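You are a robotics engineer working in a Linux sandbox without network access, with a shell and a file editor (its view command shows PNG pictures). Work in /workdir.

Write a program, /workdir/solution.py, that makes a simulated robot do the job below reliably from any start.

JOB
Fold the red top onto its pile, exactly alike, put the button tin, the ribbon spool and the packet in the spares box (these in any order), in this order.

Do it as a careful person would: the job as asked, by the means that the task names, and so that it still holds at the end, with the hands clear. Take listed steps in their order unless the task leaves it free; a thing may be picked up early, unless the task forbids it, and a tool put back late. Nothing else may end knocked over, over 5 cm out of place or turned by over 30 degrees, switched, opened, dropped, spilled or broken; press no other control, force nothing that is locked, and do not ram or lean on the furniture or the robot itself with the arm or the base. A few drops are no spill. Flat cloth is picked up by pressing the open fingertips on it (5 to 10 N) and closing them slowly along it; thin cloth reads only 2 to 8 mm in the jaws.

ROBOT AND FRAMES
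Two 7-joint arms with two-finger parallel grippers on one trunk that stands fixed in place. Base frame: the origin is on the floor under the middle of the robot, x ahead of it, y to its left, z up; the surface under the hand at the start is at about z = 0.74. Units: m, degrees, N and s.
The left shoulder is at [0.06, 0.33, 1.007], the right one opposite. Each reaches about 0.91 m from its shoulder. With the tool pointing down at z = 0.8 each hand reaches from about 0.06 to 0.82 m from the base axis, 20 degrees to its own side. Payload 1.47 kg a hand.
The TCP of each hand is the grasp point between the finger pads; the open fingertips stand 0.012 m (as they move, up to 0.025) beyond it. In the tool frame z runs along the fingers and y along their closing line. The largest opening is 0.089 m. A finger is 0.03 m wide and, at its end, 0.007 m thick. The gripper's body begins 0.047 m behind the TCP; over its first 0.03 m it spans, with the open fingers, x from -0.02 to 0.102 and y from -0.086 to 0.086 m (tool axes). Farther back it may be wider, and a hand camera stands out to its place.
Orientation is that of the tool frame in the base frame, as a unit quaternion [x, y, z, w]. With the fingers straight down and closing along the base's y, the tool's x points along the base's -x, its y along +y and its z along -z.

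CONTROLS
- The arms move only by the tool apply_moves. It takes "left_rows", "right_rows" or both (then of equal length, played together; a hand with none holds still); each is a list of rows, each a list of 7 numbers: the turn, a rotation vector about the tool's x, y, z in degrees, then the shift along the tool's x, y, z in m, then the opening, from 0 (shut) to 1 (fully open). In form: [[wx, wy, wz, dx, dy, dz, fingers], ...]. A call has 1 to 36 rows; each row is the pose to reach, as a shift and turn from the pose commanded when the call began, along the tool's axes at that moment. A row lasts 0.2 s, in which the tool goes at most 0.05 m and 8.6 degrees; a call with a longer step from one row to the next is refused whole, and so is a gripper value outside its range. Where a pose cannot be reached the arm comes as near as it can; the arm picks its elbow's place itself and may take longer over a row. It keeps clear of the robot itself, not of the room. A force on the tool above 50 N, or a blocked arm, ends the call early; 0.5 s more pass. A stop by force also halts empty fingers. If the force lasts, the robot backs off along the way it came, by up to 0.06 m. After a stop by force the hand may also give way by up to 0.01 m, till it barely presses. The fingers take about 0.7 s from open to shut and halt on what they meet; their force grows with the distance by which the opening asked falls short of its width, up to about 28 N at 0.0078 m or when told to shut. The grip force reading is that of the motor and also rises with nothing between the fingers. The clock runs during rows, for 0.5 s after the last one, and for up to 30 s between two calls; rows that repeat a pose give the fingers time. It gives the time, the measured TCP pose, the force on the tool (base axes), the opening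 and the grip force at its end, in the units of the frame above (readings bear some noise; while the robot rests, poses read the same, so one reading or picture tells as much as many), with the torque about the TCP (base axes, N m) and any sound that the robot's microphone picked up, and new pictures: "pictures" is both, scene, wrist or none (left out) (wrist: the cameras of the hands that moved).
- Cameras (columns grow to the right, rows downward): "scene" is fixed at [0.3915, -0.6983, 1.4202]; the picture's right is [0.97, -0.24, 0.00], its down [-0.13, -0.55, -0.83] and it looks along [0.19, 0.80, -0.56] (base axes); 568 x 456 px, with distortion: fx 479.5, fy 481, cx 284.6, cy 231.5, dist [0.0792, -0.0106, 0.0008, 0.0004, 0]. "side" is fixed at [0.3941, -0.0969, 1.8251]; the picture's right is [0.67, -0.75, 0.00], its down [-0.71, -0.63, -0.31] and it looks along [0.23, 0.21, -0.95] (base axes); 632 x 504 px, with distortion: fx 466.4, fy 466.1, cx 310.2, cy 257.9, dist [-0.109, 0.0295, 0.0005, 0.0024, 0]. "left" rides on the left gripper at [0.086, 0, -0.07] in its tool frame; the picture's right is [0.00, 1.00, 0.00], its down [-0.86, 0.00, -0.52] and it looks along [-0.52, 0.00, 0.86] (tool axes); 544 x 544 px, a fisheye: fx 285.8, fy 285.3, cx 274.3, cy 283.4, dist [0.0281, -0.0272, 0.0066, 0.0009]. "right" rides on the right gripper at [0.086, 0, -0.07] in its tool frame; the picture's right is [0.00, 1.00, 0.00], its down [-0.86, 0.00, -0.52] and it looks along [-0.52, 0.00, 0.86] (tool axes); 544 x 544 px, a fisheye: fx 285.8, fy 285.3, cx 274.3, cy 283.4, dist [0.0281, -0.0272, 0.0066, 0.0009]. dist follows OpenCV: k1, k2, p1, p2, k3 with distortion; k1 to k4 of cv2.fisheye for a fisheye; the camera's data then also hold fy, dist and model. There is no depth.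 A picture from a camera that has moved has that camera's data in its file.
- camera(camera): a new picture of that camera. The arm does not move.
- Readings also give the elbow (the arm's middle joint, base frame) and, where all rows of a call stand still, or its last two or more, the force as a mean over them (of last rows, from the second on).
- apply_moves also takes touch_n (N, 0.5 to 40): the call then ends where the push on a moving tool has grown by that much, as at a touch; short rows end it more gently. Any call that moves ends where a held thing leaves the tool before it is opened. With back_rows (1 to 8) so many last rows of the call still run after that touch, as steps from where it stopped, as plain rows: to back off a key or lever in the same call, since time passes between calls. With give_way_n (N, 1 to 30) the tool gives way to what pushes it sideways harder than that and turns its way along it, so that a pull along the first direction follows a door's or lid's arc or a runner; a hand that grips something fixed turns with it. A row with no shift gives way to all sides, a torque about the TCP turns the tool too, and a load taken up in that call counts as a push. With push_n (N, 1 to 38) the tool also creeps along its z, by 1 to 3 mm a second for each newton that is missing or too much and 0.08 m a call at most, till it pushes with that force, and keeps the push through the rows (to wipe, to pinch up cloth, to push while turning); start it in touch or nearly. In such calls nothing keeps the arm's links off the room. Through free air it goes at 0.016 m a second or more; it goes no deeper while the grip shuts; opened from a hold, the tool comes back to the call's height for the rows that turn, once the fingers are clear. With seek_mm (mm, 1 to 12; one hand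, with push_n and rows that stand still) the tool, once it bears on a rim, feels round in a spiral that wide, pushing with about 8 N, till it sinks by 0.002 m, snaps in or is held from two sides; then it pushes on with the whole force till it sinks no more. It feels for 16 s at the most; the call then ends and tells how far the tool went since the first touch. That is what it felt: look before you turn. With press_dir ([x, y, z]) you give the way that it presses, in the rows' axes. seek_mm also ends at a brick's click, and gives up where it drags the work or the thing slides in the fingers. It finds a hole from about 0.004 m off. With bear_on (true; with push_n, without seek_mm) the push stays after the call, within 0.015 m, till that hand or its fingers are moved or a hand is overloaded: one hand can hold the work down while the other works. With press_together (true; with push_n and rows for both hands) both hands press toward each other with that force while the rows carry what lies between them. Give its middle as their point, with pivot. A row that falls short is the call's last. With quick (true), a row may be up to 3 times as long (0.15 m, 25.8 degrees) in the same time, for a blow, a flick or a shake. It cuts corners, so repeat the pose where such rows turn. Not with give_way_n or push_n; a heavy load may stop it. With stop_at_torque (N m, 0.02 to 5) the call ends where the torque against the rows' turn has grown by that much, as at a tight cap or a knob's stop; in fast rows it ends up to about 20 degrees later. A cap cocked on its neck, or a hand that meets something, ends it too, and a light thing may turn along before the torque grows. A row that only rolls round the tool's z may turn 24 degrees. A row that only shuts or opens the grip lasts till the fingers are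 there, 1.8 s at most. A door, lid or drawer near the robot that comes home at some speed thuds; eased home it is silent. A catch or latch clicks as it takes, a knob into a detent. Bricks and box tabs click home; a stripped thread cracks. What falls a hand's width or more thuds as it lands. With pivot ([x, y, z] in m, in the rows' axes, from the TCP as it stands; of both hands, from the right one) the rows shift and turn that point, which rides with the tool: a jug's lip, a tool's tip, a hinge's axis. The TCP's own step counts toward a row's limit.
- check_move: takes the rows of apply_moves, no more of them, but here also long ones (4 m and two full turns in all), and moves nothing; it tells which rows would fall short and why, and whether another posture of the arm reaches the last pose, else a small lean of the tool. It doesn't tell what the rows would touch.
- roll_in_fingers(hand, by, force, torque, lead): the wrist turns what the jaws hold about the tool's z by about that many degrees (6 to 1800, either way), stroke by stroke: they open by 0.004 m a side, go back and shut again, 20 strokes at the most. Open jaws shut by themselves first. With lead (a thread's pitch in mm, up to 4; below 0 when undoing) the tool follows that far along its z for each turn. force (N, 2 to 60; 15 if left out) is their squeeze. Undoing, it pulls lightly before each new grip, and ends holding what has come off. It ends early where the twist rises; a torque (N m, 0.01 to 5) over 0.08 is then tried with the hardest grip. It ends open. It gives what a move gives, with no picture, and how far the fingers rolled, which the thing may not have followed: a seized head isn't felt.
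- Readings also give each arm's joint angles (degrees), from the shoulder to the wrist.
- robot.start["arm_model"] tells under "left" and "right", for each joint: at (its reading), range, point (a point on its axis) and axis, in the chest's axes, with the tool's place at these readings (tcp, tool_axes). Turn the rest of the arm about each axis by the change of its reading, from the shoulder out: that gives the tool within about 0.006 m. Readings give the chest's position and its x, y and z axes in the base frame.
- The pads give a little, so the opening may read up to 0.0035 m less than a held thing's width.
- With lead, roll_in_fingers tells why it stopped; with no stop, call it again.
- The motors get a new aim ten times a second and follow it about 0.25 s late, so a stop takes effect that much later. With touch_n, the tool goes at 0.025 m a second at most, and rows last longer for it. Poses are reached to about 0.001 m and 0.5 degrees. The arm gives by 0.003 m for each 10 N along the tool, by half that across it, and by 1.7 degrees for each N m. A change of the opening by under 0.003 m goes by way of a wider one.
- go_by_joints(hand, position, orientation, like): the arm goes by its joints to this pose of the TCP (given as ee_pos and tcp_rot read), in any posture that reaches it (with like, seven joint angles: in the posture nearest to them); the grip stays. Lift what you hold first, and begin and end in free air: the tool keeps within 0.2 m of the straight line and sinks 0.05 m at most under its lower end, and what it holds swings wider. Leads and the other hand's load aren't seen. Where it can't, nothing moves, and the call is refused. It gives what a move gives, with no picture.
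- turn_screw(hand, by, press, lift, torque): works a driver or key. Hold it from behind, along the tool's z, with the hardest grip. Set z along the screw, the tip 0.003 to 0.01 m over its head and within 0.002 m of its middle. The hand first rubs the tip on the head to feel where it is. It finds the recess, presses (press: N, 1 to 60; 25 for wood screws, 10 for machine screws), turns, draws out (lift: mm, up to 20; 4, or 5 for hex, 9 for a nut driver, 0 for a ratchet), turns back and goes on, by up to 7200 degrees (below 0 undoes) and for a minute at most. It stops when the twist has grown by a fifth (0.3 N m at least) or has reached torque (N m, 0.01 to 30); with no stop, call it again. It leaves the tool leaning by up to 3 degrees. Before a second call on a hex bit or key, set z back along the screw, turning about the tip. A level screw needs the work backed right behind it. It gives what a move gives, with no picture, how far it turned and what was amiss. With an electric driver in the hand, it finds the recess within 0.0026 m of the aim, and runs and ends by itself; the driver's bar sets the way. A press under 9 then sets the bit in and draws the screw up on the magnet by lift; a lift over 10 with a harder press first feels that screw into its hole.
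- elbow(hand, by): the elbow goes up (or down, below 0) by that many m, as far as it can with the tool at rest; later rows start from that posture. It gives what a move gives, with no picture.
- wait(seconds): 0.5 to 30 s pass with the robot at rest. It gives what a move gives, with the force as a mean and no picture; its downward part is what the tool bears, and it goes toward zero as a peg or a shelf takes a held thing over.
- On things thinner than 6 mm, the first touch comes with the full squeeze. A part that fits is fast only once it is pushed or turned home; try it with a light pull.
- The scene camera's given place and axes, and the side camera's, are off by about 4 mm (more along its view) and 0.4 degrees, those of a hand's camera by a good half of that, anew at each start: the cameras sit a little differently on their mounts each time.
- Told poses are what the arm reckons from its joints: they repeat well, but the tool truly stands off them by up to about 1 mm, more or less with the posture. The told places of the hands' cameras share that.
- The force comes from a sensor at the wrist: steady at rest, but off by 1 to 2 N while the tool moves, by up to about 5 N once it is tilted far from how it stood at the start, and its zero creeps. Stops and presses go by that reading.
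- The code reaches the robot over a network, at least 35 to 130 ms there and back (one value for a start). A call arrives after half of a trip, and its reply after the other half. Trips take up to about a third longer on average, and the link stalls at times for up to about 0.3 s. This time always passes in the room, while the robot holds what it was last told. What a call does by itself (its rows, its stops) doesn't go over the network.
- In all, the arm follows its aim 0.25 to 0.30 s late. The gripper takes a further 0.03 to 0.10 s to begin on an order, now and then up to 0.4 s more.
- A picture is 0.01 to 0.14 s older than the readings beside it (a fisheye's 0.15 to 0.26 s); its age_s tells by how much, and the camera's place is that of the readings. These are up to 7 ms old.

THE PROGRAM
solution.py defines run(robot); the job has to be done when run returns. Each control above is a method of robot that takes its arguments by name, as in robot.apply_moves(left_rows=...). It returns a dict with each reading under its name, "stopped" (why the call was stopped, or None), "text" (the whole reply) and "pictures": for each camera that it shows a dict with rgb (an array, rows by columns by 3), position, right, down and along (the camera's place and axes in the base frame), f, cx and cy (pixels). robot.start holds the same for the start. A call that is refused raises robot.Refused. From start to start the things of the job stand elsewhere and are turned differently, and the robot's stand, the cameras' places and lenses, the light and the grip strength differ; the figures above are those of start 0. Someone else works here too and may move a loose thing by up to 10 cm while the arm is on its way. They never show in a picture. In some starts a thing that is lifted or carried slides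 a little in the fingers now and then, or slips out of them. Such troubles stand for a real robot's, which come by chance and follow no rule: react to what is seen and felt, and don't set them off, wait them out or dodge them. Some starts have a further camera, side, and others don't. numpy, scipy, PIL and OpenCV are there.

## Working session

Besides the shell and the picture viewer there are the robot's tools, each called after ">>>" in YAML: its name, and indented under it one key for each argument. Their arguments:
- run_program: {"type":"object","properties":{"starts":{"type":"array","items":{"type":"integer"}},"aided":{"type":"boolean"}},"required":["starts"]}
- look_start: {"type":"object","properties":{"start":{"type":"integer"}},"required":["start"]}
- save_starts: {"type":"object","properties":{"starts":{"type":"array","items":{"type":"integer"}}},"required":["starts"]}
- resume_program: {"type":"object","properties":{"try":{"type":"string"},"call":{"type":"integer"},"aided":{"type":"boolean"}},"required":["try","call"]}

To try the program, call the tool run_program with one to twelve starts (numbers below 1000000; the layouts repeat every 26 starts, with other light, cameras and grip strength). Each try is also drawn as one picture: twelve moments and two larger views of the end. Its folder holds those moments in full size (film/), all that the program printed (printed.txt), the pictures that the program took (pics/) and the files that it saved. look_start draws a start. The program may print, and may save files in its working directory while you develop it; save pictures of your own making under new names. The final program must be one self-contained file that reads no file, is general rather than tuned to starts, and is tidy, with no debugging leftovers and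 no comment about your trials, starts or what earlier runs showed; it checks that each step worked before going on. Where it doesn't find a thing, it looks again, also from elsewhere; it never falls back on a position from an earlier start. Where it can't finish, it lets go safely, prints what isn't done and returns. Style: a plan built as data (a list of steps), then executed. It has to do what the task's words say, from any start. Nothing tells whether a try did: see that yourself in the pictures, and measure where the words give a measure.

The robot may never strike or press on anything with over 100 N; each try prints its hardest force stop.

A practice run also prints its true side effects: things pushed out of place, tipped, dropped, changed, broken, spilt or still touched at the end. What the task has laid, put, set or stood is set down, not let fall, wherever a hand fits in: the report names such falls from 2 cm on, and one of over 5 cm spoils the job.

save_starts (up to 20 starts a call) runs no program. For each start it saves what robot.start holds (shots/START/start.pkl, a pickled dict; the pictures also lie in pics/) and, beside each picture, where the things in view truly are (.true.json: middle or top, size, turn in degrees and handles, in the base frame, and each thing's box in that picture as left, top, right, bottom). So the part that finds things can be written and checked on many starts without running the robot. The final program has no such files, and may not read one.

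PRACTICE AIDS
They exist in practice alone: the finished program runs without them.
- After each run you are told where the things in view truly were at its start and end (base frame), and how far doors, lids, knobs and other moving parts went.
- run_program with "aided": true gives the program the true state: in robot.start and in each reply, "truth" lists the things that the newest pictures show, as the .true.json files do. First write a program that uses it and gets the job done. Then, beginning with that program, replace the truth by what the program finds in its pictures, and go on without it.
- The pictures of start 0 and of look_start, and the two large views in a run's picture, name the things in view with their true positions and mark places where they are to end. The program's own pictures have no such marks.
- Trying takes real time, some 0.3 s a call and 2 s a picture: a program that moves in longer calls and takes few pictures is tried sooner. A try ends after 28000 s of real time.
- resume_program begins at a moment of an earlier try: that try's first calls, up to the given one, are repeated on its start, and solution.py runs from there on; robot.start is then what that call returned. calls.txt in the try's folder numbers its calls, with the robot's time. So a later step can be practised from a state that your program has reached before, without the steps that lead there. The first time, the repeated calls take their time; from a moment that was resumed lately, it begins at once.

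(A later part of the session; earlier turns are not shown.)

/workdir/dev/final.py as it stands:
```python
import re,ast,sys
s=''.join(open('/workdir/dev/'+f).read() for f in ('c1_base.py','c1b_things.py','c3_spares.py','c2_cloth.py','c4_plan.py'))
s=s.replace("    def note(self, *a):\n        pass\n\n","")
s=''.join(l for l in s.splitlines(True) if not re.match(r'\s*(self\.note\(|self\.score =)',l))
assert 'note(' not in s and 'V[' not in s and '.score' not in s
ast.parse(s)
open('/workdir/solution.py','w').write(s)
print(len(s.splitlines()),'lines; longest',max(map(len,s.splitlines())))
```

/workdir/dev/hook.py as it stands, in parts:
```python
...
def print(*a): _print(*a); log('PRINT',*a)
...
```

>>> run_program:
  starts: [275,271,242]
  aided: true

```text
start 275: the program ran to its end; ended at 130 s after 60 calls; force stops 0; side effects: none; picture: runs/048_start275/film.png
truly, at the start (base frame, m): red top middle [0.424, -0.046, 0.772], its own corners (two of the hem, then the upper outer ends) [[0.436, -0.124, 0.741], [0.421, -0.053, 0.741], [0.518, 0.012, 0.741], [0.353, -0.107, 0.741]], the middle of its top edge [0.439, 0.039, 0.745], 21% lying open; button tin middle [0.762, -0.271, 0.755], turned 85.0 degrees; spares box top [0.66, -0.44, 0.753], turned -90.0 degrees; ribbon spool middle [0.731, -0.153, 0.752], turned 163.0 degrees; packet middle [0.612, -0.211, 0.759], turned 99.0 degrees; folded red top middle [0.407, -0.38, 0.801], turned -96.0 degrees; folded red top middle [0.413, -0.379, 0.78], turned -95.0 degrees; folded red top middle [0.407, -0.387, 0.759], turned -97.0 degrees
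truly, at the end (base frame, m): red top middle [0.424, -0.046, 0.772], its own corners (two of the hem, then the upper outer ends) [[0.436, -0.124, 0.741], [0.421, -0.053, 0.741], [0.518, 0.012, 0.741], [0.353, -0.107, 0.741]], the middle of its top edge [0.439, 0.039, 0.745], 21% lying open; button tin middle [0.627, -0.418, 0.763], turned 82.0 degrees; spares box top [0.66, -0.443, 0.753], turned -90.0 degrees; ribbon spool middle [0.691, -0.455, 0.765], turned 150.0 degrees; packet middle [0.638, -0.477, 0.763], turned 1.0 degrees; folded red top middle [0.407, -0.38, 0.801], turned -96.0 degrees; folded red top middle [0.413, -0.379, 0.78], turned -95.0 degrees; folded red top middle [0.407, -0.387, 0.759], turned -97.0 degrees; order board middle [0.407, -0.379, 0.744], turned -96.0 degrees; spares board middle [0.66, -0.36, 0.744], turned -90.0 degrees; spares box middle [0.66, -0.443, 0.766], turned -90.0 degrees
All done.

start 271: the program ran to its end; ended at 117 s after 60 calls; force stops 0; side effects: none; picture: runs/048_start271/film.png
truly, at the start (base frame, m): red top middle [0.49, 0.163, 0.772], its own corners (two of the hem, then the upper outer ends) [[0.486, 0.084, 0.741], [0.486, 0.157, 0.741], [0.594, 0.201, 0.741], [0.407, 0.117, 0.741]], the middle of its top edge [0.522, 0.244, 0.745], 20% lying open; button tin middle [0.698, -0.075, 0.757], turned -163.0 degrees; spares box top [0.74, -0.319, 0.753], turned -85.0 degrees; ribbon spool middle [0.752, -0.17, 0.761], turned 153.0 degrees; packet middle [0.625, -0.097, 0.757], turned 168.0 degrees
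truly, at the end (base frame, m): red top middle [0.49, 0.163, 0.772], its own corners (two of the hem, then the upper outer ends) [[0.486, 0.084, 0.741], [0.486, 0.157, 0.741], [0.594, 0.201, 0.741], [0.407, 0.117, 0.741]], the middle of its top edge [0.522, 0.244, 0.745], 20% lying open; button tin middle [0.707, -0.3, 0.763], turned -177.0 degrees; spares box top [0.741, -0.319, 0.753], turned -85.0 degrees; ribbon spool middle [0.744, -0.348, 0.765], turned 145.0 degrees; packet middle [0.76, -0.29, 0.763], turned -174.0 degrees; folded red top middle [0.468, -0.305, 0.801], turned -89.0 degrees; folded red top middle [0.476, -0.298, 0.78], turned -88.0 degrees; folded red top middle [0.468, -0.306, 0.759], turned -90.0 degrees; order board middle [0.467, -0.304, 0.744], turned -89.0 degrees; spares box middle [0.741, -0.319, 0.766], turned -85.0 degrees
All done.

start 242: the program ran to its end; ended at 284 s after 146 calls; force stops 0; side effects: none; picture: runs/048_start242/film.png
truly, at the start (base frame, m): red top middle [0.408, 0.176, 0.772], its own corners (two of the hem, then the upper outer ends) [[0.421, 0.098, 0.741], [0.405, 0.169, 0.741], [0.501, 0.235, 0.741], [0.338, 0.113, 0.741]], the middle of its top edge [0.422, 0.262, 0.745], 20% lying open; button tin middle [0.746, -0.072, 0.75], turned 136.0 degrees; spares box top [0.61, -0.24, 0.753], turned -90.0 degrees; ribbon spool middle [0.602, 0.017, 0.757], turned -97.0 degrees; packet middle [0.739, 0.139, 0.75], turned -41.0 degrees; folded red top middle [0.36, -0.203, 0.801], turned -89.0 degrees; folded red top middle [0.368, -0.197, 0.78], turned -88.0 degrees
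truly, at the end (base frame, m): red top middle [0.408, 0.176, 0.772], its own corners (two of the hem, then the upper outer ends) [[0.421, 0.098, 0.741], [0.405, 0.169, 0.741], [0.501, 0.235, 0.741], [0.338, 0.113, 0.741]], the middle of its top edge [0.422, 0.262, 0.745], 20% lying open; button tin middle [0.592, -0.262, 0.763], turned 116.0 degrees; spares box top [0.61, -0.24, 0.753], turned -90.0 degrees; ribbon spool middle [0.637, -0.22, 0.765], turned -129.0 degrees; packet middle [0.784, 0.183, 0.75], turned -49.0 degrees; folded red top middle [0.36, -0.203, 0.801], turned -89.0 degrees; folded red top middle [0.368, -0.197, 0.78], turned -88.0 degrees; folded red top middle [0.36, -0.205, 0.759], turned -91.0 degrees; order board middle [0.36, -0.202, 0.744], turned -89.0 degrees; spares box middle [0.61, -0.24, 0.766], turned -90.0 degrees; spares board middle [0.61, -0.16, 0.744], turned -90.0 degrees
put the packet in the spares box: the fingers didn't get the packet
put the packet in the spares box: the fingers didn't get the packet
put the packet in the spares box: the fingers didn't get the packet
put the packet in the spares box: a hand fell short of its pose
Not done: put the packet in the spares box
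```

```bash
cd /workdir/dev; python final.py; cmp ../solution.py old/solution_048.py
```

```text
1082 lines; longest 129
```

```bash
cd /workdir/dev; diff old/solution_040.py ../solution.py | grep '^>' | cut -c3-; python - <<'EOF'
import ast,re
s=open('/workdir/solution.py').read(); t=ast.parse(s)
names=[n.name for n in ast.walk(t) if isinstance(n,(ast.FunctionDef,ast.ClassDef))]+[(a.asname or a.name) for n in ast.walk(t) if isinstance(n,(ast.Import,ast.ImportFrom)) for a in n.names]
print('unused',[n for n in set(names) if len(re.findall(r'\b'+n+r'\b',s))<2]); print(re.findall(r'open\(|truth|pickle',s))
EOF
```

```text
    def place_in_box(self, thing, angle):
        """A thing's own place in the box, or the nearest one that leaves room for it and for the fingers."""
        shifts = grid((-0.08, 0.08), (-0.08, 0.08), 0.002).reshape(-1, 2)
        places = self.box.xy + turned(self.PLACES[thing.name], angle) + shifts
        fingers = (abs(shifts) - (0.015, thing.size[-1] / 2 + 0.01)).max(1)
        outline = shifts[abs(np.minimum(thing.outside(shifts, 0), fingers)) < 0.0011]
        points = places[:, None] + outline @ [unit(angle), unit(angle + 90)]
        gaps = [other.outside(points - other.xy, other.angle) for other in self.spares if other is not thing]
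        room = np.min([*gaps, -self.box.outside(points - self.box.xy, angle) - 0.007], axis=(0, 2))
        return places[np.argmin(np.linalg.norm(shifts, axis=1) - 40 * np.minimum(room, 0.005))]

            self.carry("right", thing, self.place_in_box(thing, angle), angle)
    def aim_at_collar(self):
        """Swing the middle line about the waist till it runs through the collar."""
        offset = self.collar()[0]
        self.align(-offset / 0.3, offset)

        self.misses += 1
        if min(map(arms.width, nips)) < least:
        self.misses = 0
    def tauten(self, poses, distances):
        """Draw the hands apart, to poses(distance), till the cloth between them pulls; tells that distance."""
        def pull():
            return (self.arms.force("right") - self.arms.force("left"))[1]

        slack = min(pull(), 2)
        for distance in distances:
            self.arms.move(poses(distance))
            if pull() > slack + 2.5:
                break
        return distance

        half = self.tauten(lambda half: both(hang, 0.4, half), np.arange(0.212, 0.27, 0.006))
        ahead, corner = -top.u, 0.138 - 0.008 * self.misses
        hems = {hand: top.at(top.ends(-0.125 * side)[1] - 0.02, -corner * side) for hand, side in SIDE.items()}
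        top.aim_at_collar()
            top.aim_at_collar()
        """Lift the hem, draw it out to its width, and lay it over onto the shoulders."""
        flap, wide = hem - bite - fold, apart + 0.086 - (left + right) / 2

        def both(u, z, half):
            return self.abreast(top.at(fold + u, 0), TABLE + 0.012 + z, top.angle, half)

        lifted = (0.2 * flap, 0.75 * flap)
        self.arms.move(both(*lifted, min(apart, wide)), speed=0.15)
        if wide > apart:
            wide = self.tauten(lambda half: both(*lifted, half), np.arange(wide, apart, -0.004)[::-1]) - 0.002
        way = [(0.012 - 0.15 * flap, 0.8 * flap), (0.012 - 0.85 * flap, 0.035), (0.012 - flap, 0.014)]
        self.arms.move(*[both(u, z, wide) for u, z in way], speed=0.15)
        front = fold - self.flat.at(0, self.flat.collar()[0])
unused ['run']
[]
```

>>> run_program:
  starts: [301,297,268,258,208,211,213,217,220,222,224,225]

```text
start 301: the program ran to its end; ended at 387 s after 188 calls; force stops 0; side effects: none; picture: runs/049_start301/film.png
truly, at the start (base frame, m): red top middle [0.424, -0.046, 0.772], its own corners (two of the hem, then the upper outer ends) [[0.436, -0.124, 0.741], [0.421, -0.053, 0.741], [0.518, 0.012, 0.741], [0.353, -0.107, 0.741]], the middle of its top edge [0.439, 0.039, 0.745], 21% lying open; button tin middle [0.762, -0.271, 0.755], turned 85.0 degrees; spares box top [0.66, -0.44, 0.753], turned -90.0 degrees; ribbon spool middle [0.731, -0.153, 0.752], turned 163.0 degrees; packet middle [0.612, -0.211, 0.759], turned 99.0 degrees; folded red top middle [0.407, -0.38, 0.801], turned -96.0 degrees; folded red top middle [0.413, -0.379, 0.78], turned -95.0 degrees; folded red top middle [0.407, -0.387, 0.759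], turned -97.0 degrees; order board middle [0.407, -0.379, 0.744], turned -96.0 degrees
truly, at the end (base frame, m): red top middle [0.401, -0.377, 0.824], its own corners (two of the hem, then the upper outer ends) [[0.497, -0.367, 0.825], [0.506, -0.425, 0.814], [0.418, -0.344, 0.832], [0.442, -0.415, 0.82]], the middle of its top edge [0.511, -0.389, 0.814], 26% lying open; button tin middle [0.631, -0.409, 0.763], turned 81.0 degrees; spares box top [0.66, -0.437, 0.753], turned -90.0 degrees; ribbon spool middle [0.695, -0.409, 0.765], turned 148.0 degrees; packet middle [0.663, -0.459, 0.763], turned 0.0 degrees; folded red top middle [0.407, -0.38, 0.801], turned -96.0 degrees; folded red top middle [0.413, -0.379, 0.78], turned -95.0 degrees; folded red top middle [0.407, -0.387, 0.759], turned -97.0 degrees; order board middle [0.407, -0.379, 0.744], turned -96.0 degrees; spares box middle [0.66, -0.437, 0.766], turned -90.0 degrees; spares board middle [0.66, -0.36, 0.744], turned -90.0 degrees
All done.

start 297: the program ran to its end; ended at 406 s after 201 calls; force stops 0; side effects: none; picture: runs/049_start297/film.png
truly, at the start (base frame, m): red top middle [0.49, 0.163, 0.772], its own corners (two of the hem, then the upper outer ends) [[0.486, 0.084, 0.741], [0.486, 0.157, 0.741], [0.594, 0.201, 0.741], [0.407, 0.117, 0.741]], the middle of its top edge [0.522, 0.244, 0.745], 20% lying open; button tin middle [0.698, -0.075, 0.757], turned -163.0 degrees; spares box top [0.74, -0.318, 0.753], turned -84.0 degrees; ribbon spool middle [0.752, -0.17, 0.761], turned 153.0 degrees; packet middle [0.625, -0.097, 0.757], turned 168.0 degrees
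truly, at the end (base frame, m): red top middle [0.458, -0.302, 0.824], its own corners (two of the hem, then the upper outer ends) [[0.51, -0.262, 0.818], [0.569, -0.339, 0.818], [0.471, -0.265, 0.839], [0.477, -0.342, 0.827]], the middle of its top edge [0.578, -0.314, 0.814], 28% lying open; button tin middle [0.706, -0.299, 0.763], turned -178.0 degrees; spares box top [0.74, -0.318, 0.753], turned -85.0 degrees; ribbon spool middle [0.776, -0.291, 0.765], turned 145.0 degrees; packet middle [0.74, -0.346, 0.763], turned -174.0 degrees; folded red top middle [0.468, -0.307, 0.801], turned -92.0 degrees; folded red top middle [0.476, -0.298, 0.78], turned -88.0 degrees; folded red top middle [0.468, -0.306, 0.759], turned -90.0 degrees; order board middle [0.467, -0.304, 0.744], turned -89.0 degrees; spares box middle [0.74, -0.318, 0.766], turned -85.0 degrees
All done.

start 268: the program ran to its end; ended at 445 s after 220 calls; force stops 0; side effects: none; picture: runs/049_start268/film.png
truly, at the start (base frame, m): red top middle [0.408, 0.176, 0.772], its own corners (two of the hem, then the upper outer ends) [[0.421, 0.098, 0.741], [0.405, 0.169, 0.741], [0.501, 0.236, 0.741], [0.338, 0.113, 0.741]], the middle of its top edge [0.422, 0.262, 0.745], 20% lying open; button tin middle [0.746, -0.072, 0.75], turned 136.0 degrees; spares box top [0.61, -0.24, 0.753], turned -90.0 degrees; ribbon spool middle [0.602, 0.018, 0.757], turned -97.0 degrees; packet middle [0.739, 0.139, 0.75], turned -41.0 degrees
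truly, at the end (base frame, m): red top middle [0.345, -0.202, 0.825], its own corners (two of the hem, then the upper outer ends) [[0.392, -0.168, 0.813], [0.436, -0.242, 0.829], [0.376, -0.168, 0.832], [0.393, -0.228, 0.822]], the middle of its top edge [0.473, -0.198, 0.812], 29% lying open; button tin middle [0.577, -0.217, 0.763], turned 116.0 degrees; spares box top [0.61, -0.24, 0.753], turned -90.0 degrees; ribbon spool middle [0.647, -0.219, 0.765], turned -118.0 degrees; packet middle [0.612, -0.269, 0.763], turned 0.0 degrees; folded red top middle [0.36, -0.203, 0.801], turned -89.0 degrees; folded red top middle [0.368, -0.197, 0.78], turned -88.0 degrees; folded red top middle [0.36, -0.205, 0.759], turned -91.0 degrees; order board middle [0.36, -0.202, 0.744], turned -89.0 degrees; spares box middle [0.61, -0.24, 0.766], turned -90.0 degrees; spares board middle [0.61, -0.16, 0.744], turned -90.0 degrees
All done.

start 258: the program ran to its end; ended at 404 s after 197 calls; force stops 0; side effects: none; picture: runs/049_start258/film.png
truly, at the start (base frame, m): red top middle [0.377, 0.241, 0.772], its own corners (two of the hem, then the upper outer ends) [[0.348, 0.167, 0.741], [0.371, 0.236, 0.741], [0.487, 0.244, 0.741], [0.284, 0.223, 0.741]], the middle of its top edge [0.432, 0.307, 0.745], 20% lying open; button tin middle [0.742, -0.161, 0.75], turned 94.0 degrees; spares box top [0.61, -0.24, 0.753], turned -90.0 degrees; ribbon spool middle [0.632, -0.018, 0.761], turned 4.0 degrees; packet middle [0.526, -0.009, 0.759], turned 35.0 degrees; folded red top middle [0.357, -0.23, 0.801], turned -93.0 degrees; folded red top middle [0.363, -0.226, 0.78], turned -92.0 degrees; folded red top middle [0.357, -0.234,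 0.759], turned -94.0 degrees; order board middle [0.357, -0.229, 0.744], turned -93.0 degrees
truly, at the end (base frame, m): red top middle [0.34, -0.226, 0.823], its own corners (two of the hem, then the upper outer ends) [[0.456, -0.212, 0.817], [0.454, -0.27, 0.825], [0.332, -0.208, 0.828], [0.361, -0.272, 0.821]], the middle of its top edge [0.448, -0.229, 0.823], 26% lying open; button tin middle [0.577, -0.21, 0.763], turned 82.0 degrees; spares box top [0.61, -0.238, 0.753], turned -89.0 degrees; ribbon spool middle [0.644, -0.21, 0.765], turned -4.0 degrees; packet middle [0.612, -0.261, 0.763], turned 0.0 degrees; folded red top middle [0.357, -0.23, 0.801], turned -93.0 degrees; folded red top middle [0.363, -0.226, 0.78], turned -92.0 degrees; folded red top middle [0.357, -0.234, 0.759], turned -94.0 degrees; order board middle [0.357, -0.229, 0.744], turned -93.0 degrees; spares box middle [0.61, -0.238, 0.766], turned -89.0 degrees; spares board middle [0.61, -0.16, 0.744], turned -90.0 degrees
All done.

start 208: the program ran to its end; ended at 421 s after 211 calls; force stops 0; side effects: none; picture: runs/049_start208/film.png
truly, at the start (base frame, m): red top middle [0.368, 0.094, 0.772], its own corners (two of the hem, then the upper outer ends) [[0.345, 0.018, 0.741], [0.362, 0.089, 0.741], [0.478, 0.106, 0.741], [0.277, 0.07, 0.741]], the middle of its top edge [0.419, 0.165, 0.745], 21% lying open; button tin middle [0.644, 0.014, 0.75], turned -33.0 degrees; spares box top [0.692, -0.228, 0.753], turned 179.0 degrees; ribbon spool middle [0.545, -0.092, 0.759], turned -64.0 degrees; packet middle [0.549, -0.222, 0.759], turned -20.0 degrees; folded red top middle [0.36, -0.321, 0.801], turned -90.0 degrees; folded red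 top middle [0.368, -0.315, 0.78], turned -89.0 degrees; folded red top middle [0.36, -0.323, 0.759], turned -91.0 degrees; order board middle [0.36, -0.32, 0.744], turned -90.0 degrees; spares board middle [0.61, -0.26, 0.744], turned -90.0 degrees; spares box middle [0.692, -0.228, 0.766], turned 179.0 degrees
truly, at the end (base frame, m): red top middle [0.347, -0.317, 0.823], its own corners (two of the hem, then the upper outer ends) [[0.437, -0.282, 0.817], [0.458, -0.367, 0.815], [0.347, -0.3, 0.821], [0.382, -0.351, 0.826]], the middle of its top edge [0.461, -0.316, 0.813], 26% lying open; button tin middle [0.67, -0.203, 0.766], turned -30.0 degrees; spares box top [0.703, -0.218, 0.752], turned 177.0 degrees; ribbon spool middle [0.736, -0.196, 0.761], turned -103.0 degrees; packet middle [0.705, -0.244, 0.762], turned -3.0 degrees; folded red top middle [0.36, -0.321, 0.801], turned -90.0 degrees; folded red top middle [0.368, -0.315, 0.78], turned -89.0 degrees; folded red top middle [0.36, -0.323, 0.759], turned -91.0 degrees; order board middle [0.36, -0.32, 0.744], turned -90.0 degrees; spares board middle [0.61, -0.26, 0.744], turned -90.0 degrees; spares box middle [0.704, -0.218, 0.766], turned 177.0 degrees
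All done.

start 211: the program ran to its end; ended at 404 s after 204 calls; force stops 0; side effects: none; picture: runs/049_start211/film.png
truly, at the start (base frame, m): red top middle [0.403, 0.052, 0.772], its own corners (two of the hem, then the upper outer ends) [[0.409, -0.027, 0.741], [0.399, 0.045, 0.741], [0.5, 0.103, 0.741], [0.327, -0.005, 0.741]], the middle of its top edge [0.423, 0.136, 0.745], 21% lying open; button tin middle [0.667, -0.219, 0.759], turned -37.0 degrees; spares box top [0.61, -0.34, 0.753], turned -90.0 degrees; ribbon spool middle [0.515, -0.117, 0.758], turned 86.0 degrees; packet middle [0.58, -0.212, 0.759], turned -164.0 degrees; folded red top middle [0.368, -0.356, 0.801], turned -90.0 degrees; folded red top middle [0.375, -0.351, 0.78], turned -89.0 degrees; folded red top middle [0.368, -0.359, 0.759], turned -92.0 degrees; order board middle [0.368, -0.356, 0.744], turned -90.0 degrees
truly, at the end (base frame, m): red top middle [0.355, -0.353, 0.823], its own corners (two of the hem, then the upper outer ends) [[0.449, -0.334, 0.829], [0.485, -0.409, 0.818], [0.338, -0.331, 0.829], [0.376, -0.394, 0.823]], the middle of its top edge [0.463, -0.36, 0.819], 27% lying open; button tin middle [0.581, -0.315, 0.763], turned -88.0 degrees; spares box top [0.61, -0.34, 0.753], turned -90.0 degrees; ribbon spool middle [0.649, -0.317, 0.765], turned 122.0 degrees; packet middle [0.612, -0.366, 0.763], turned -180.0 degrees; folded red top middle [0.368, -0.356, 0.801], turned -90.0 degrees; folded red top middle [0.375, -0.351, 0.78], turned -89.0 degrees; folded red top middle [0.368, -0.359, 0.759], turned -92.0 degrees; order board middle [0.368, -0.356, 0.744], turned -90.0 degrees; spares box middle [0.61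, -0.34, 0.766], turned -90.0 degrees; spares board middle [0.61, -0.26, 0.744], turned -90.0 degrees
put the ribbon spool in the spares box: stopped in row 10 (right hand): the held thing left the tool; the commanded pose is now the measured one
All done.

start 213: the program ran to its end; ended at 418 s after 207 calls; force stops 0; side effects: none; picture: runs/049_start213/film.png
truly, at the start (base frame, m): red top middle [0.401, 0.075, 0.772], its own corners (two of the hem, then the upper outer ends) [[0.414, -0.003, 0.741], [0.398, 0.068, 0.741], [0.495, 0.134, 0.741], [0.33, 0.013, 0.741]], the middle of its top edge [0.416, 0.161, 0.745], 21% lying open; button tin middle [0.549, -0.124, 0.758], turned -154.0 degrees; spares box top [0.628, -0.364, 0.753], turned -84.0 degrees; ribbon spool middle [0.599, -0.239, 0.761], turned -65.0 degrees; packet middle [0.743, -0.17, 0.75], turned 86.0 degrees; folded red top middle [0.351, -0.345, 0.801], turned -91.0 degrees; folded red top middle [0.357, -0.34, 0.78], turned -90.0 degrees; folded red top middle [0.351, -0.348, 0.759], turned -93.0 degrees; order board middle [0.351, -0.344, 0.744], turned -91.0 degrees; spares board middle [0.621, -0.285, 0.744], turned -84.0 degrees; spares box middle [0.628, -0.364, 0.766], turned -84.0 degrees
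truly, at the end (base frame, m): red top middle [0.347, -0.342, 0.823], its own corners (two of the hem, then the upper outer ends) [[0.441, -0.307, 0.821], [0.46, -0.383, 0.816], [0.366, -0.307, 0.824], [0.348, -0.377, 0.824]], the middle of its top edge [0.459, -0.344, 0.813], 27% lying open; button tin middle [0.594, -0.336, 0.763], turned 124.0 degrees; spares box top [0.628, -0.361, 0.753], turned -84.0 degrees; ribbon spool middle [0.665, -0.331, 0.765], turned -120.0 degrees; packet middle [0.632, -0.385, 0.763], turned 7.0 degrees; folded red top middle [0.351, -0.345, 0.801], turned -91.0 degrees; folded red top middle [0.357, -0.34, 0.78], turned -90.0 degrees; folded red top middle [0.351, -0.348, 0.759], turned -93.0 degrees; order board middle [0.351, -0.344, 0.744], turned -91.0 degrees; spares box middle [0.628, -0.361, 0.766], turned -84.0 degrees; spares board middle [0.621, -0.285, 0.744], turned -84.0 degrees
make room for folding: stopped in row 3 (right hand): the held thing left the tool; the commanded pose is now the measured one
put the button tin in the spares box: the fingers didn't get the button tin
All done.

start 217: the program ran to its end; ended at 438 s after 217 calls; force stops 0; side effects: none; picture: runs/049_start217/film.png
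truly, at the start (base frame, m): red top middle [0.469, 0.046, 0.772], its own corners (two of the hem, then the upper outer ends) [[0.484, -0.032, 0.741], [0.467, 0.038, 0.741], [0.561, 0.107, 0.741], [0.4, -0.019, 0.741]], the middle of its top edge [0.481, 0.132, 0.745], 21% lying open; button tin middle [0.619, 0.054, 0.75], turned -93.0 degrees; spares box top [0.639, -0.295, 0.753], turned -167.0 degrees; ribbon spool middle [0.703, -0.157, 0.759], turned -31.0 degrees; packet middle [0.529, -0.103, 0.759], turned 20.0 degrees; folded red top middle [0.348, -0.36, 0.801], turned -87.0 degrees; folded red top middle [0.355, -0.352, 0.78], turned -86.0 degrees; folded red top middle [0.351, -0.36, 0.759], turned -88.0 degrees; order board middle [0.348, -0.359, 0.744], turned -87.0 degrees
truly, at the end (base frame, m): red top middle [0.337, -0.361, 0.823], its own corners (two of the hem, then the upper outer ends) [[0.449, -0.327, 0.821], [0.45, -0.388, 0.819], [0.318, -0.36, 0.831], [0.353, -0.377, 0.825]], the middle of its top edge [0.447, -0.343, 0.823], 28% lying open; button tin middle [0.602, -0.282, 0.763], turned -88.0 degrees; spares box top [0.639, -0.296, 0.753], turned -166.0 degrees; ribbon spool middle [0.665, -0.269, 0.765], turned 38.0 degrees; packet middle [0.648, -0.325, 0.763], turned 15.0 degrees; folded red top middle [0.348, -0.36, 0.801], turned -87.0 degrees; folded red top middle [0.355, -0.352, 0.78], turned -86.0 degrees; folded red top middle [0.351, -0.36, 0.759], turned -88.0 degrees; order board middle [0.348, -0.359, 0.744], turned -87.0 degrees; spares box middle [0.639, -0.296, 0.766], turned -166.0 degrees; spares board middle [0.61, -0.26, 0.744], turned -90.0 degrees
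put the ribbon spool in the spares box: a finger came down on something beside the ribbon spool
All done.

start 220: the program ran to its end; ended at 369 s after 188 calls; force stops 0; side effects: none; picture: runs/049_start220/film.png
truly, at the start (base frame, m): red top middle [0.397, -0.05, 0.772], its own corners (two of the hem, then the upper outer ends) [[0.397, -0.13, 0.741], [0.393, -0.057, 0.741], [0.498, -0.007, 0.741], [0.317, -0.101, 0.741]], the middle of its top edge [0.424, 0.032, 0.745], 20% lying open; button tin middle [0.62, -0.125, 0.75], turned 67.0 degrees; spares box top [0.615, -0.456, 0.753], turned -98.0 degrees; ribbon spool middle [0.713, -0.136, 0.752], turned 157.0 degrees; packet middle [0.663, -0.331, 0.759], turned -99.0 degrees; folded red top middle [0.354, -0.428, 0.801], turned -91.0 degrees; folded red top middle [0.361, -0.423, 0.78], turned -90.0 degrees; folded red top middle [0.354, -0.431, 0.759], turned -92.0 degrees; order board middle [0.354, -0.427, 0.744], turned -91.0 degrees; spares board middle [0.626, -0.376, 0.744], turned -98.0 degrees; spares box middle [0.615, -0.456, 0.766], turned -98.0 degrees
truly, at the end (base frame, m): red top middle [0.342, -0.429, 0.823], its own corners (two of the hem, then the upper outer ends) [[0.443, -0.395, 0.822], [0.434, -0.467, 0.817], [0.343, -0.41, 0.828], [0.379, -0.449, 0.823]], the middle of its top edge [0.453, -0.426, 0.816], 27% lying open; button tin middle [0.588, -0.425, 0.763], turned 42.0 degrees; spares box top [0.615, -0.456, 0.753], turned -98.0 degrees; ribbon spool middle [0.655, -0.437, 0.765], turned 131.0 degrees; packet middle [0.615, -0.482, 0.763], turned 171.0 degrees; folded red top middle [0.354, -0.428, 0.801], turned -91.0 degrees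; folded red top middle [0.361, -0.423, 0.78], turned -90.0 degrees; folded red top middle [0.354, -0.431, 0.759], turned -92.0 degrees; order board middle [0.354, -0.427, 0.744], turned -91.0 degrees; spares box middle [0.615, -0.456, 0.766], turned -98.0 degrees; spares board middle [0.626, -0.376, 0.744], turned -98.0 degrees
All done.

start 222: the program ran to its end; ended at 425 s after 205 calls; force stops 0; side effects: none; picture: runs/049_start222/film.png
truly, at the start (base frame, m): red top middle [0.418, 0.098, 0.772], its own corners (two of the hem, then the upper outer ends) [[0.413, 0.019, 0.741], [0.414, 0.092, 0.741], [0.522, 0.135, 0.741], [0.335, 0.053, 0.741]], the middle of its top edge [0.45, 0.179, 0.745], 21% lying open; button tin middle [0.569, -0.209, 0.759], turned 163.0 degrees; spares box top [0.631, -0.403, 0.753], turned -89.0 degrees; ribbon spool middle [0.597, -0.077, 0.752], turned 104.0 degrees; packet middle [0.759, -0.215, 0.75], turned 28.0 degrees; folded red top middle [0.36, -0.397, 0.801], turned -85.0 degrees; folded red top middle [0.367, -0.387, 0.78], turned -84.0 degrees; folded red top middle [0.362, -0.395, 0.759], turned -86.0 degrees; order board middle [0.36, -0.396, 0.744], turned -85.0 degrees
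truly, at the end (base frame, m): red top middle [0.358, -0.402, 0.824], its own corners (two of the hem, then the upper outer ends) [[0.448, -0.373, 0.822], [0.463, -0.43, 0.817], [0.362, -0.362, 0.829], [0.388, -0.45, 0.822]], the middle of its top edge [0.469, -0.395, 0.813], 26% lying open; button tin middle [0.601, -0.38, 0.763], turned 150.0 degrees; spares box top [0.631, -0.403, 0.753], turned -89.0 degrees; ribbon spool middle [0.67, -0.38, 0.765], turned 91.0 degrees; packet middle [0.63, -0.43, 0.763], turned 1.0 degrees; folded red top middle [0.36, -0.397, 0.801], turned -85.0 degrees; folded red top middle [0.367, -0.387, 0.78], turned -84.0 degrees; folded red top middle [0.362, -0.395, 0.759], turned -86.0 degrees; order board middle [0.36, -0.396, 0.744], turned -85.0 degrees; spares box middle [0.631, -0.403, 0.766], turned -89.0 degrees; spares board middle [0.629, -0.323, 0.744], turned -89.0 degrees
make room for folding: the fingers didn't get the ribbon spool
All done.

start 224: the program ran to its end; ended at 434 s after 208 calls; force stops 0; side effects: none; picture: runs/049_start224/film.png
truly, at the start (base frame, m): red top middle [0.378, 0.105, 0.772], its own corners (two of the hem, then the upper outer ends) [[0.37, 0.027, 0.741], [0.374, 0.099, 0.741], [0.483, 0.138, 0.741], [0.294, 0.064, 0.741]], the middle of its top edge [0.414, 0.184, 0.745], 20% lying open; button tin middle [0.753, -0.137, 0.75], turned -1.0 degrees; spares box top [0.662, -0.321, 0.753], turned -96.0 degrees; ribbon spool middle [0.662, -0.126, 0.761], turned 105.0 degrees; packet middle [0.659, 0.021, 0.75], turned -104.0 degrees
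truly, at the end (base frame, m): red top middle [0.345, -0.243, 0.824], its own corners (two of the hem, then the upper outer ends) [[0.437, -0.22, 0.823], [0.448, -0.293, 0.819], [0.355, -0.214, 0.828], [0.362, -0.28, 0.826]], the middle of its top edge [0.456, -0.245, 0.813], 26% lying open; button tin middle [0.632, -0.293, 0.763], turned -22.0 degrees; spares box top [0.662, -0.321, 0.753], turned -96.0 degrees; ribbon spool middle [0.703, -0.302, 0.765], turned 81.0 degrees; packet middle [0.659, -0.351, 0.763], turned 174.0 degrees; folded red top middle [0.356, -0.248, 0.801], turned -94.0 degrees; folded red top middle [0.362, -0.246, 0.78], turned -93.0 degrees; folded red top middle [0.356, -0.254, 0.759], turned -96.0 degrees; order board middle [0.356, -0.247, 0.744], turned -94.0 degrees; spares board middle [0.607, -0.271, 0.744], turned -89.0 degrees; spares box middle [0.662, -0.321, 0.766], turned -96.0 degrees
put the packet in the spares box: the fingers didn't get the packet
All done.

start 225: the program ran to its end; ended at 398 s after 191 calls; force stops 0; side effects: none; picture: runs/049_start225/film.png
truly, at the start (base frame, m): red top middle [0.414, -0.004, 0.772], its own corners (two of the hem, then the upper outer ends) [[0.426, -0.082, 0.741], [0.411, -0.011, 0.741], [0.508, 0.054, 0.741], [0.343, -0.065, 0.741]], the middle of its top edge [0.43, 0.081, 0.745], 21% lying open; button tin middle [0.739, -0.281, 0.75], turned -126.0 degrees; spares box top [0.61, -0.39, 0.753], turned -90.0 degrees; ribbon spool middle [0.691, -0.072, 0.752], turned 60.0 degrees; packet middle [0.663, -0.268, 0.759], turned 173.0 degrees; folded red top middle [0.356, -0.35, 0.801], turned -96.0 degrees; folded red top middle [0.362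, -0.349, 0.78], turned -95.0 degrees; folded red top middle [0.355, -0.357, 0.759], turned -98.0 degrees; order board middle [0.356, -0.349, 0.744], turned -97.0 degrees
truly, at the end (base frame, m): red top middle [0.347, -0.349, 0.824], its own corners (two of the hem, then the upper outer ends) [[0.45, -0.34, 0.825], [0.436, -0.411, 0.822], [0.358, -0.317, 0.831], [0.376, -0.383, 0.821]], the middle of its top edge [0.456, -0.367, 0.814], 28% lying open; button tin middle [0.575, -0.366, 0.763], turned -130.0 degrees; spares box top [0.61, -0.39, 0.753], turned -90.0 degrees; ribbon spool middle [0.64, -0.366, 0.765], turned 48.0 degrees; packet middle [0.609, -0.418, 0.763], turned 0.0 degrees; folded red top middle [0.356, -0.35, 0.801], turned -96.0 degrees; folded red top middle [0.362, -0.349, 0.78], turned -95.0 degrees; folded red top middle [0.355, -0.357, 0.759], turned -98.0 degrees; order board middle [0.356, -0.349, 0.744], turned -97.0 degrees; spares box middle [0.61, -0.39, 0.766], turned -90.0 degrees; spares board middle [0.61, -0.31, 0.744], turned -90.0 degrees
All done.
```

```bash
cd /workdir/dev; cmp ../solution.py old/solution_048.py && echo same; W=450 python show.py 049 E; python t_on.py 049 | sed 's/first.*| sq\(.*\)| sq/| sq/'; python -c "
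from PIL import Image
print(Image.open('/workdir/dev/a.png').size)"
```

```text
same
208 | sq0.92 ext [-114  108  -85   99] sl1.3 print [12 15] -1.2 554
211 | sq0.91 ext [-112  116  -90  100] sl2.2 print [4 4] -0.4 578
213 | sq0.91 ext [-106  122  -87  100] sl0.4 print [19 14] 1.0 608
217 | sq0.91 ext [-108  116 -102   99] sl2.7 print [ 9 13] 1.1 598
220 | sq0.88 ext [-111  117  -95  101] sl2.3 print [12  9] -3.1 636
222 | sq0.92 ext [-101  119  -98   90] sl-0.5 print [25 -1] 1.7 613
224 | sq0.93 ext [-116  106  -87  101] sl2.1 print [ 9 19] 4.0 598
225 | sq0.92 ext [-110  109  -94   98] sl-0.0 print [12  4] 0.5 545
258 | sq0.94 ext [-118  103  -82  102] sl1.1 print [-2 15] -7.4 576
268 | sq0.89 ext [-124  121  -93  102] sl3.5 print [23  4] -0.0 596
297 | sq0.93 ext [-117  119  -94  103] sl3.7 print [21  4] 3.5 609
301 | sq0.91 ext [-104  117  -86  102] sl0.0 print [18 11] 3.1 540
(1800, 1353)
```

View /workdir/dev/a.png

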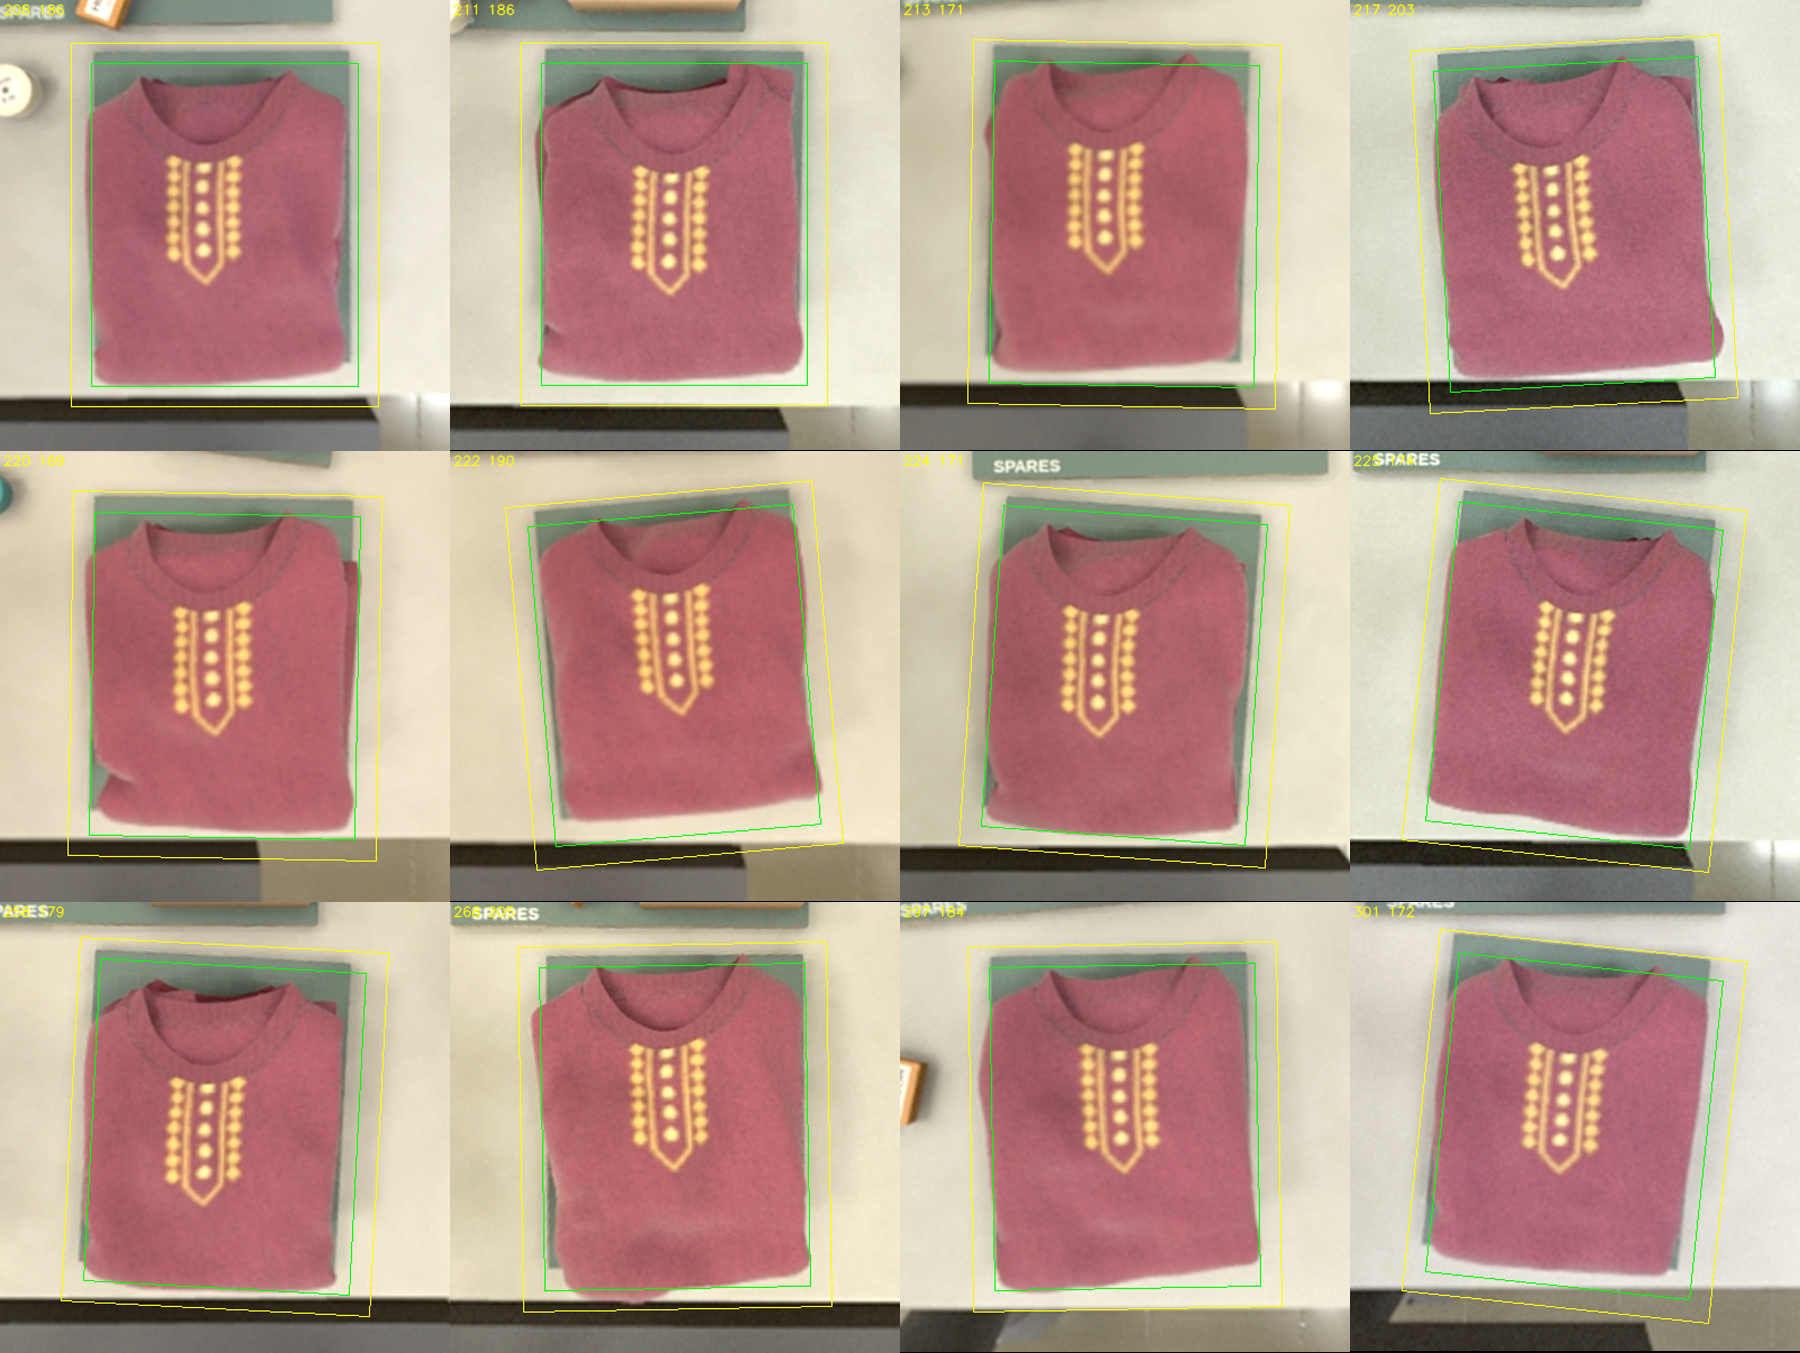

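```bash
cd /workdir; ls -d */049* 049* 2>/dev/null | head -20; for d in $(ls -d */049* 2>/dev/null); do echo "== $d"; ls $d | tr '\n' ' '; echo; cat $d/printed.txt | tail -12; done 2>&1 | head -200
```

```text
runs/049_start208
runs/049_start211
runs/049_start213
runs/049_start217
runs/049_start220
runs/049_start222
runs/049_start224
runs/049_start225
runs/049_start258
runs/049_start268
runs/049_start297
runs/049_start301
== runs/049_start208
calls.txt film film.png pics printed.txt solution.py 
All done.
== runs/049_start211
calls.txt film film.png pics printed.txt solution.py 
put the ribbon spool in the spares box: stopped in row 10 (right hand): the held thing left the tool; the commanded pose is now the measured one
All done.
== runs/049_start213
calls.txt film film.png pics printed.txt solution.py 
make room for folding: stopped in row 3 (right hand): the held thing left the tool; the commanded pose is now the measured one
put the button tin in the spares box: the fingers didn't get the button tin
All done.
== runs/049_start217
calls.txt film film.png pics printed.txt solution.py 
put the ribbon spool in the spares box: a finger came down on something beside the ribbon spool
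All done.
== runs/049_start220
calls.txt film film.png pics printed.txt solution.py 
All done.
== runs/049_start222
calls.txt film film.png pics printed.txt solution.py 
make room for folding: the fingers didn't get the ribbon spool
All done.
== runs/049_start224
calls.txt film film.png pics printed.txt solution.py 
put the packet in the spares box: the fingers didn't get the packet
All done.
== runs/049_start225
calls.txt film film.png pics printed.txt solution.py 
All done.
== runs/049_start258
calls.txt film film.png pics printed.txt solution.py 
All done.
== runs/049_start268
calls.txt film film.png pics printed.txt solution.py 
All done.
== runs/049_start297
calls.txt film film.png pics printed.txt solution.py 
All done.
== runs/049_start301
calls.txt film film.png pics printed.txt solution.py 
All done.
```

```bash
cd /workdir; python -c "
import ast;ast.parse(open('solution.py').read());print('parses')"; wc -l solution.py; grep -n -i -E "open\(|np\.load|pickle|imread|imwrite|\.save\(|truth|debug|TODO" solution.py | head; grep -n -E "^(import|from) " solution.py; tail -70 solution.py
```

```text
parses
1082 solution.py
2:import math
3:from collections import namedtuple
4:from contextlib import suppress
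5:from itertools import chain, product
7:import cv2
8:import numpy as np
9:from scipy import ndimage
10:from scipy.spatial.transform import Rotation
        """Pat down the middle of the packet and the corners by which it was held."""
        pile = self.table.pile
        for *place, height in [(0.02, 0, 0.02), (-0.085, 0.05, 0.022), (-0.085, -0.05, 0.022)]:
            down = {"right": reach("right", pile.xy + turned(place, pile.angle), pile.level + height, 180 + pile.angle,
                                   grip=0.55, level=True)}
            self.arms.move(raised(down, 0.06), raised(down, 0.02))
            self.arms.move(raised(down), touch_n=8)
            self.arms.move(raised(down, 0.06))

    def is_neat(self):
        pile = self.table.pile
        return self.is_stacked() and pile.outside(self.grown.patch - pile.xy, pile.angle).max() < 0.03


# ---------------------------------------------------------------- the plan

Step = namedtuple("Step", "what act check arguments", defaults=[()])
TRIES = 4


def plan(arms):
    table = Table(arms)
    top = Top(arms, table)
    return [
        Step("find the red top, its pile and the spares", top.survey, top.is_found),
        Step("make room for folding", table.clear, table.is_clear, [top.needs]),
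        Step("spread the top out", top.spread, top.is_spread),
        Step("turn it face down", top.turn_over, top.is_face_down),
        Step("draw it near", top.draw_near, top.is_near),
        Step("smooth it", top.smooth, top.is_near),
        Step("fold in the right side", top.fold_side, top.is_side_in, [SIDE["right"]]),
        Step("bring in the right corner", top.fold_corner, top.is_corner_in, [SIDE["right"]]),
        Step("slide the top to the middle", top.slide_over, top.is_in_middle),
        Step("fold in the left side", top.fold_side, top.is_side_in, [SIDE["left"]]),
        Step("bring in the left corner", top.fold_corner, top.is_corner_in, [SIDE["left"]]),
        Step("fold the top in half", top.halve, top.is_halved),
        Step("lay it on its pile", top.stack, top.is_stacked),
        Step("pat it flat", top.pat, top.is_neat),
        *[Step(f"put the {thing.name} in the spares box", table.put_away, table.is_boxed, [thing]) for thing in table.spares],
    ]


def attempt(arms, step, action):
    """Run a step's action or check; after trouble, let go safely."""
    try:
        return action(*step.arguments)
    except (Trouble, arms.robot.Refused, ValueError, IndexError) as trouble:
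        print(f"{step.what}: {trouble}")
        arms.let_go()
        return False


def holds(arms, step):
    """Whether a step's check passes, at the first look or at a second one."""
    return any(attempt(arms, step, step.check) for _ in range(2))


def run(robot):
    """Do the steps in order. Where a check fails, go on after the last step whose check still holds."""
    arms = Arms(robot)
    steps = plan(arms)
    tries, done = [0] * len(steps), 0
    while done < len(steps) and tries[done] < TRIES:
        tries[done] += 1
        attempt(arms, steps[done], steps[done].act)
        done += 1
        while done > 0 and not holds(arms, steps[done - 1]):
            done -= 1
    arms.let_go()
    print("Not done: " + "; ".join(step.what for step in steps[done:]) if steps[done:] else "All done.")
```

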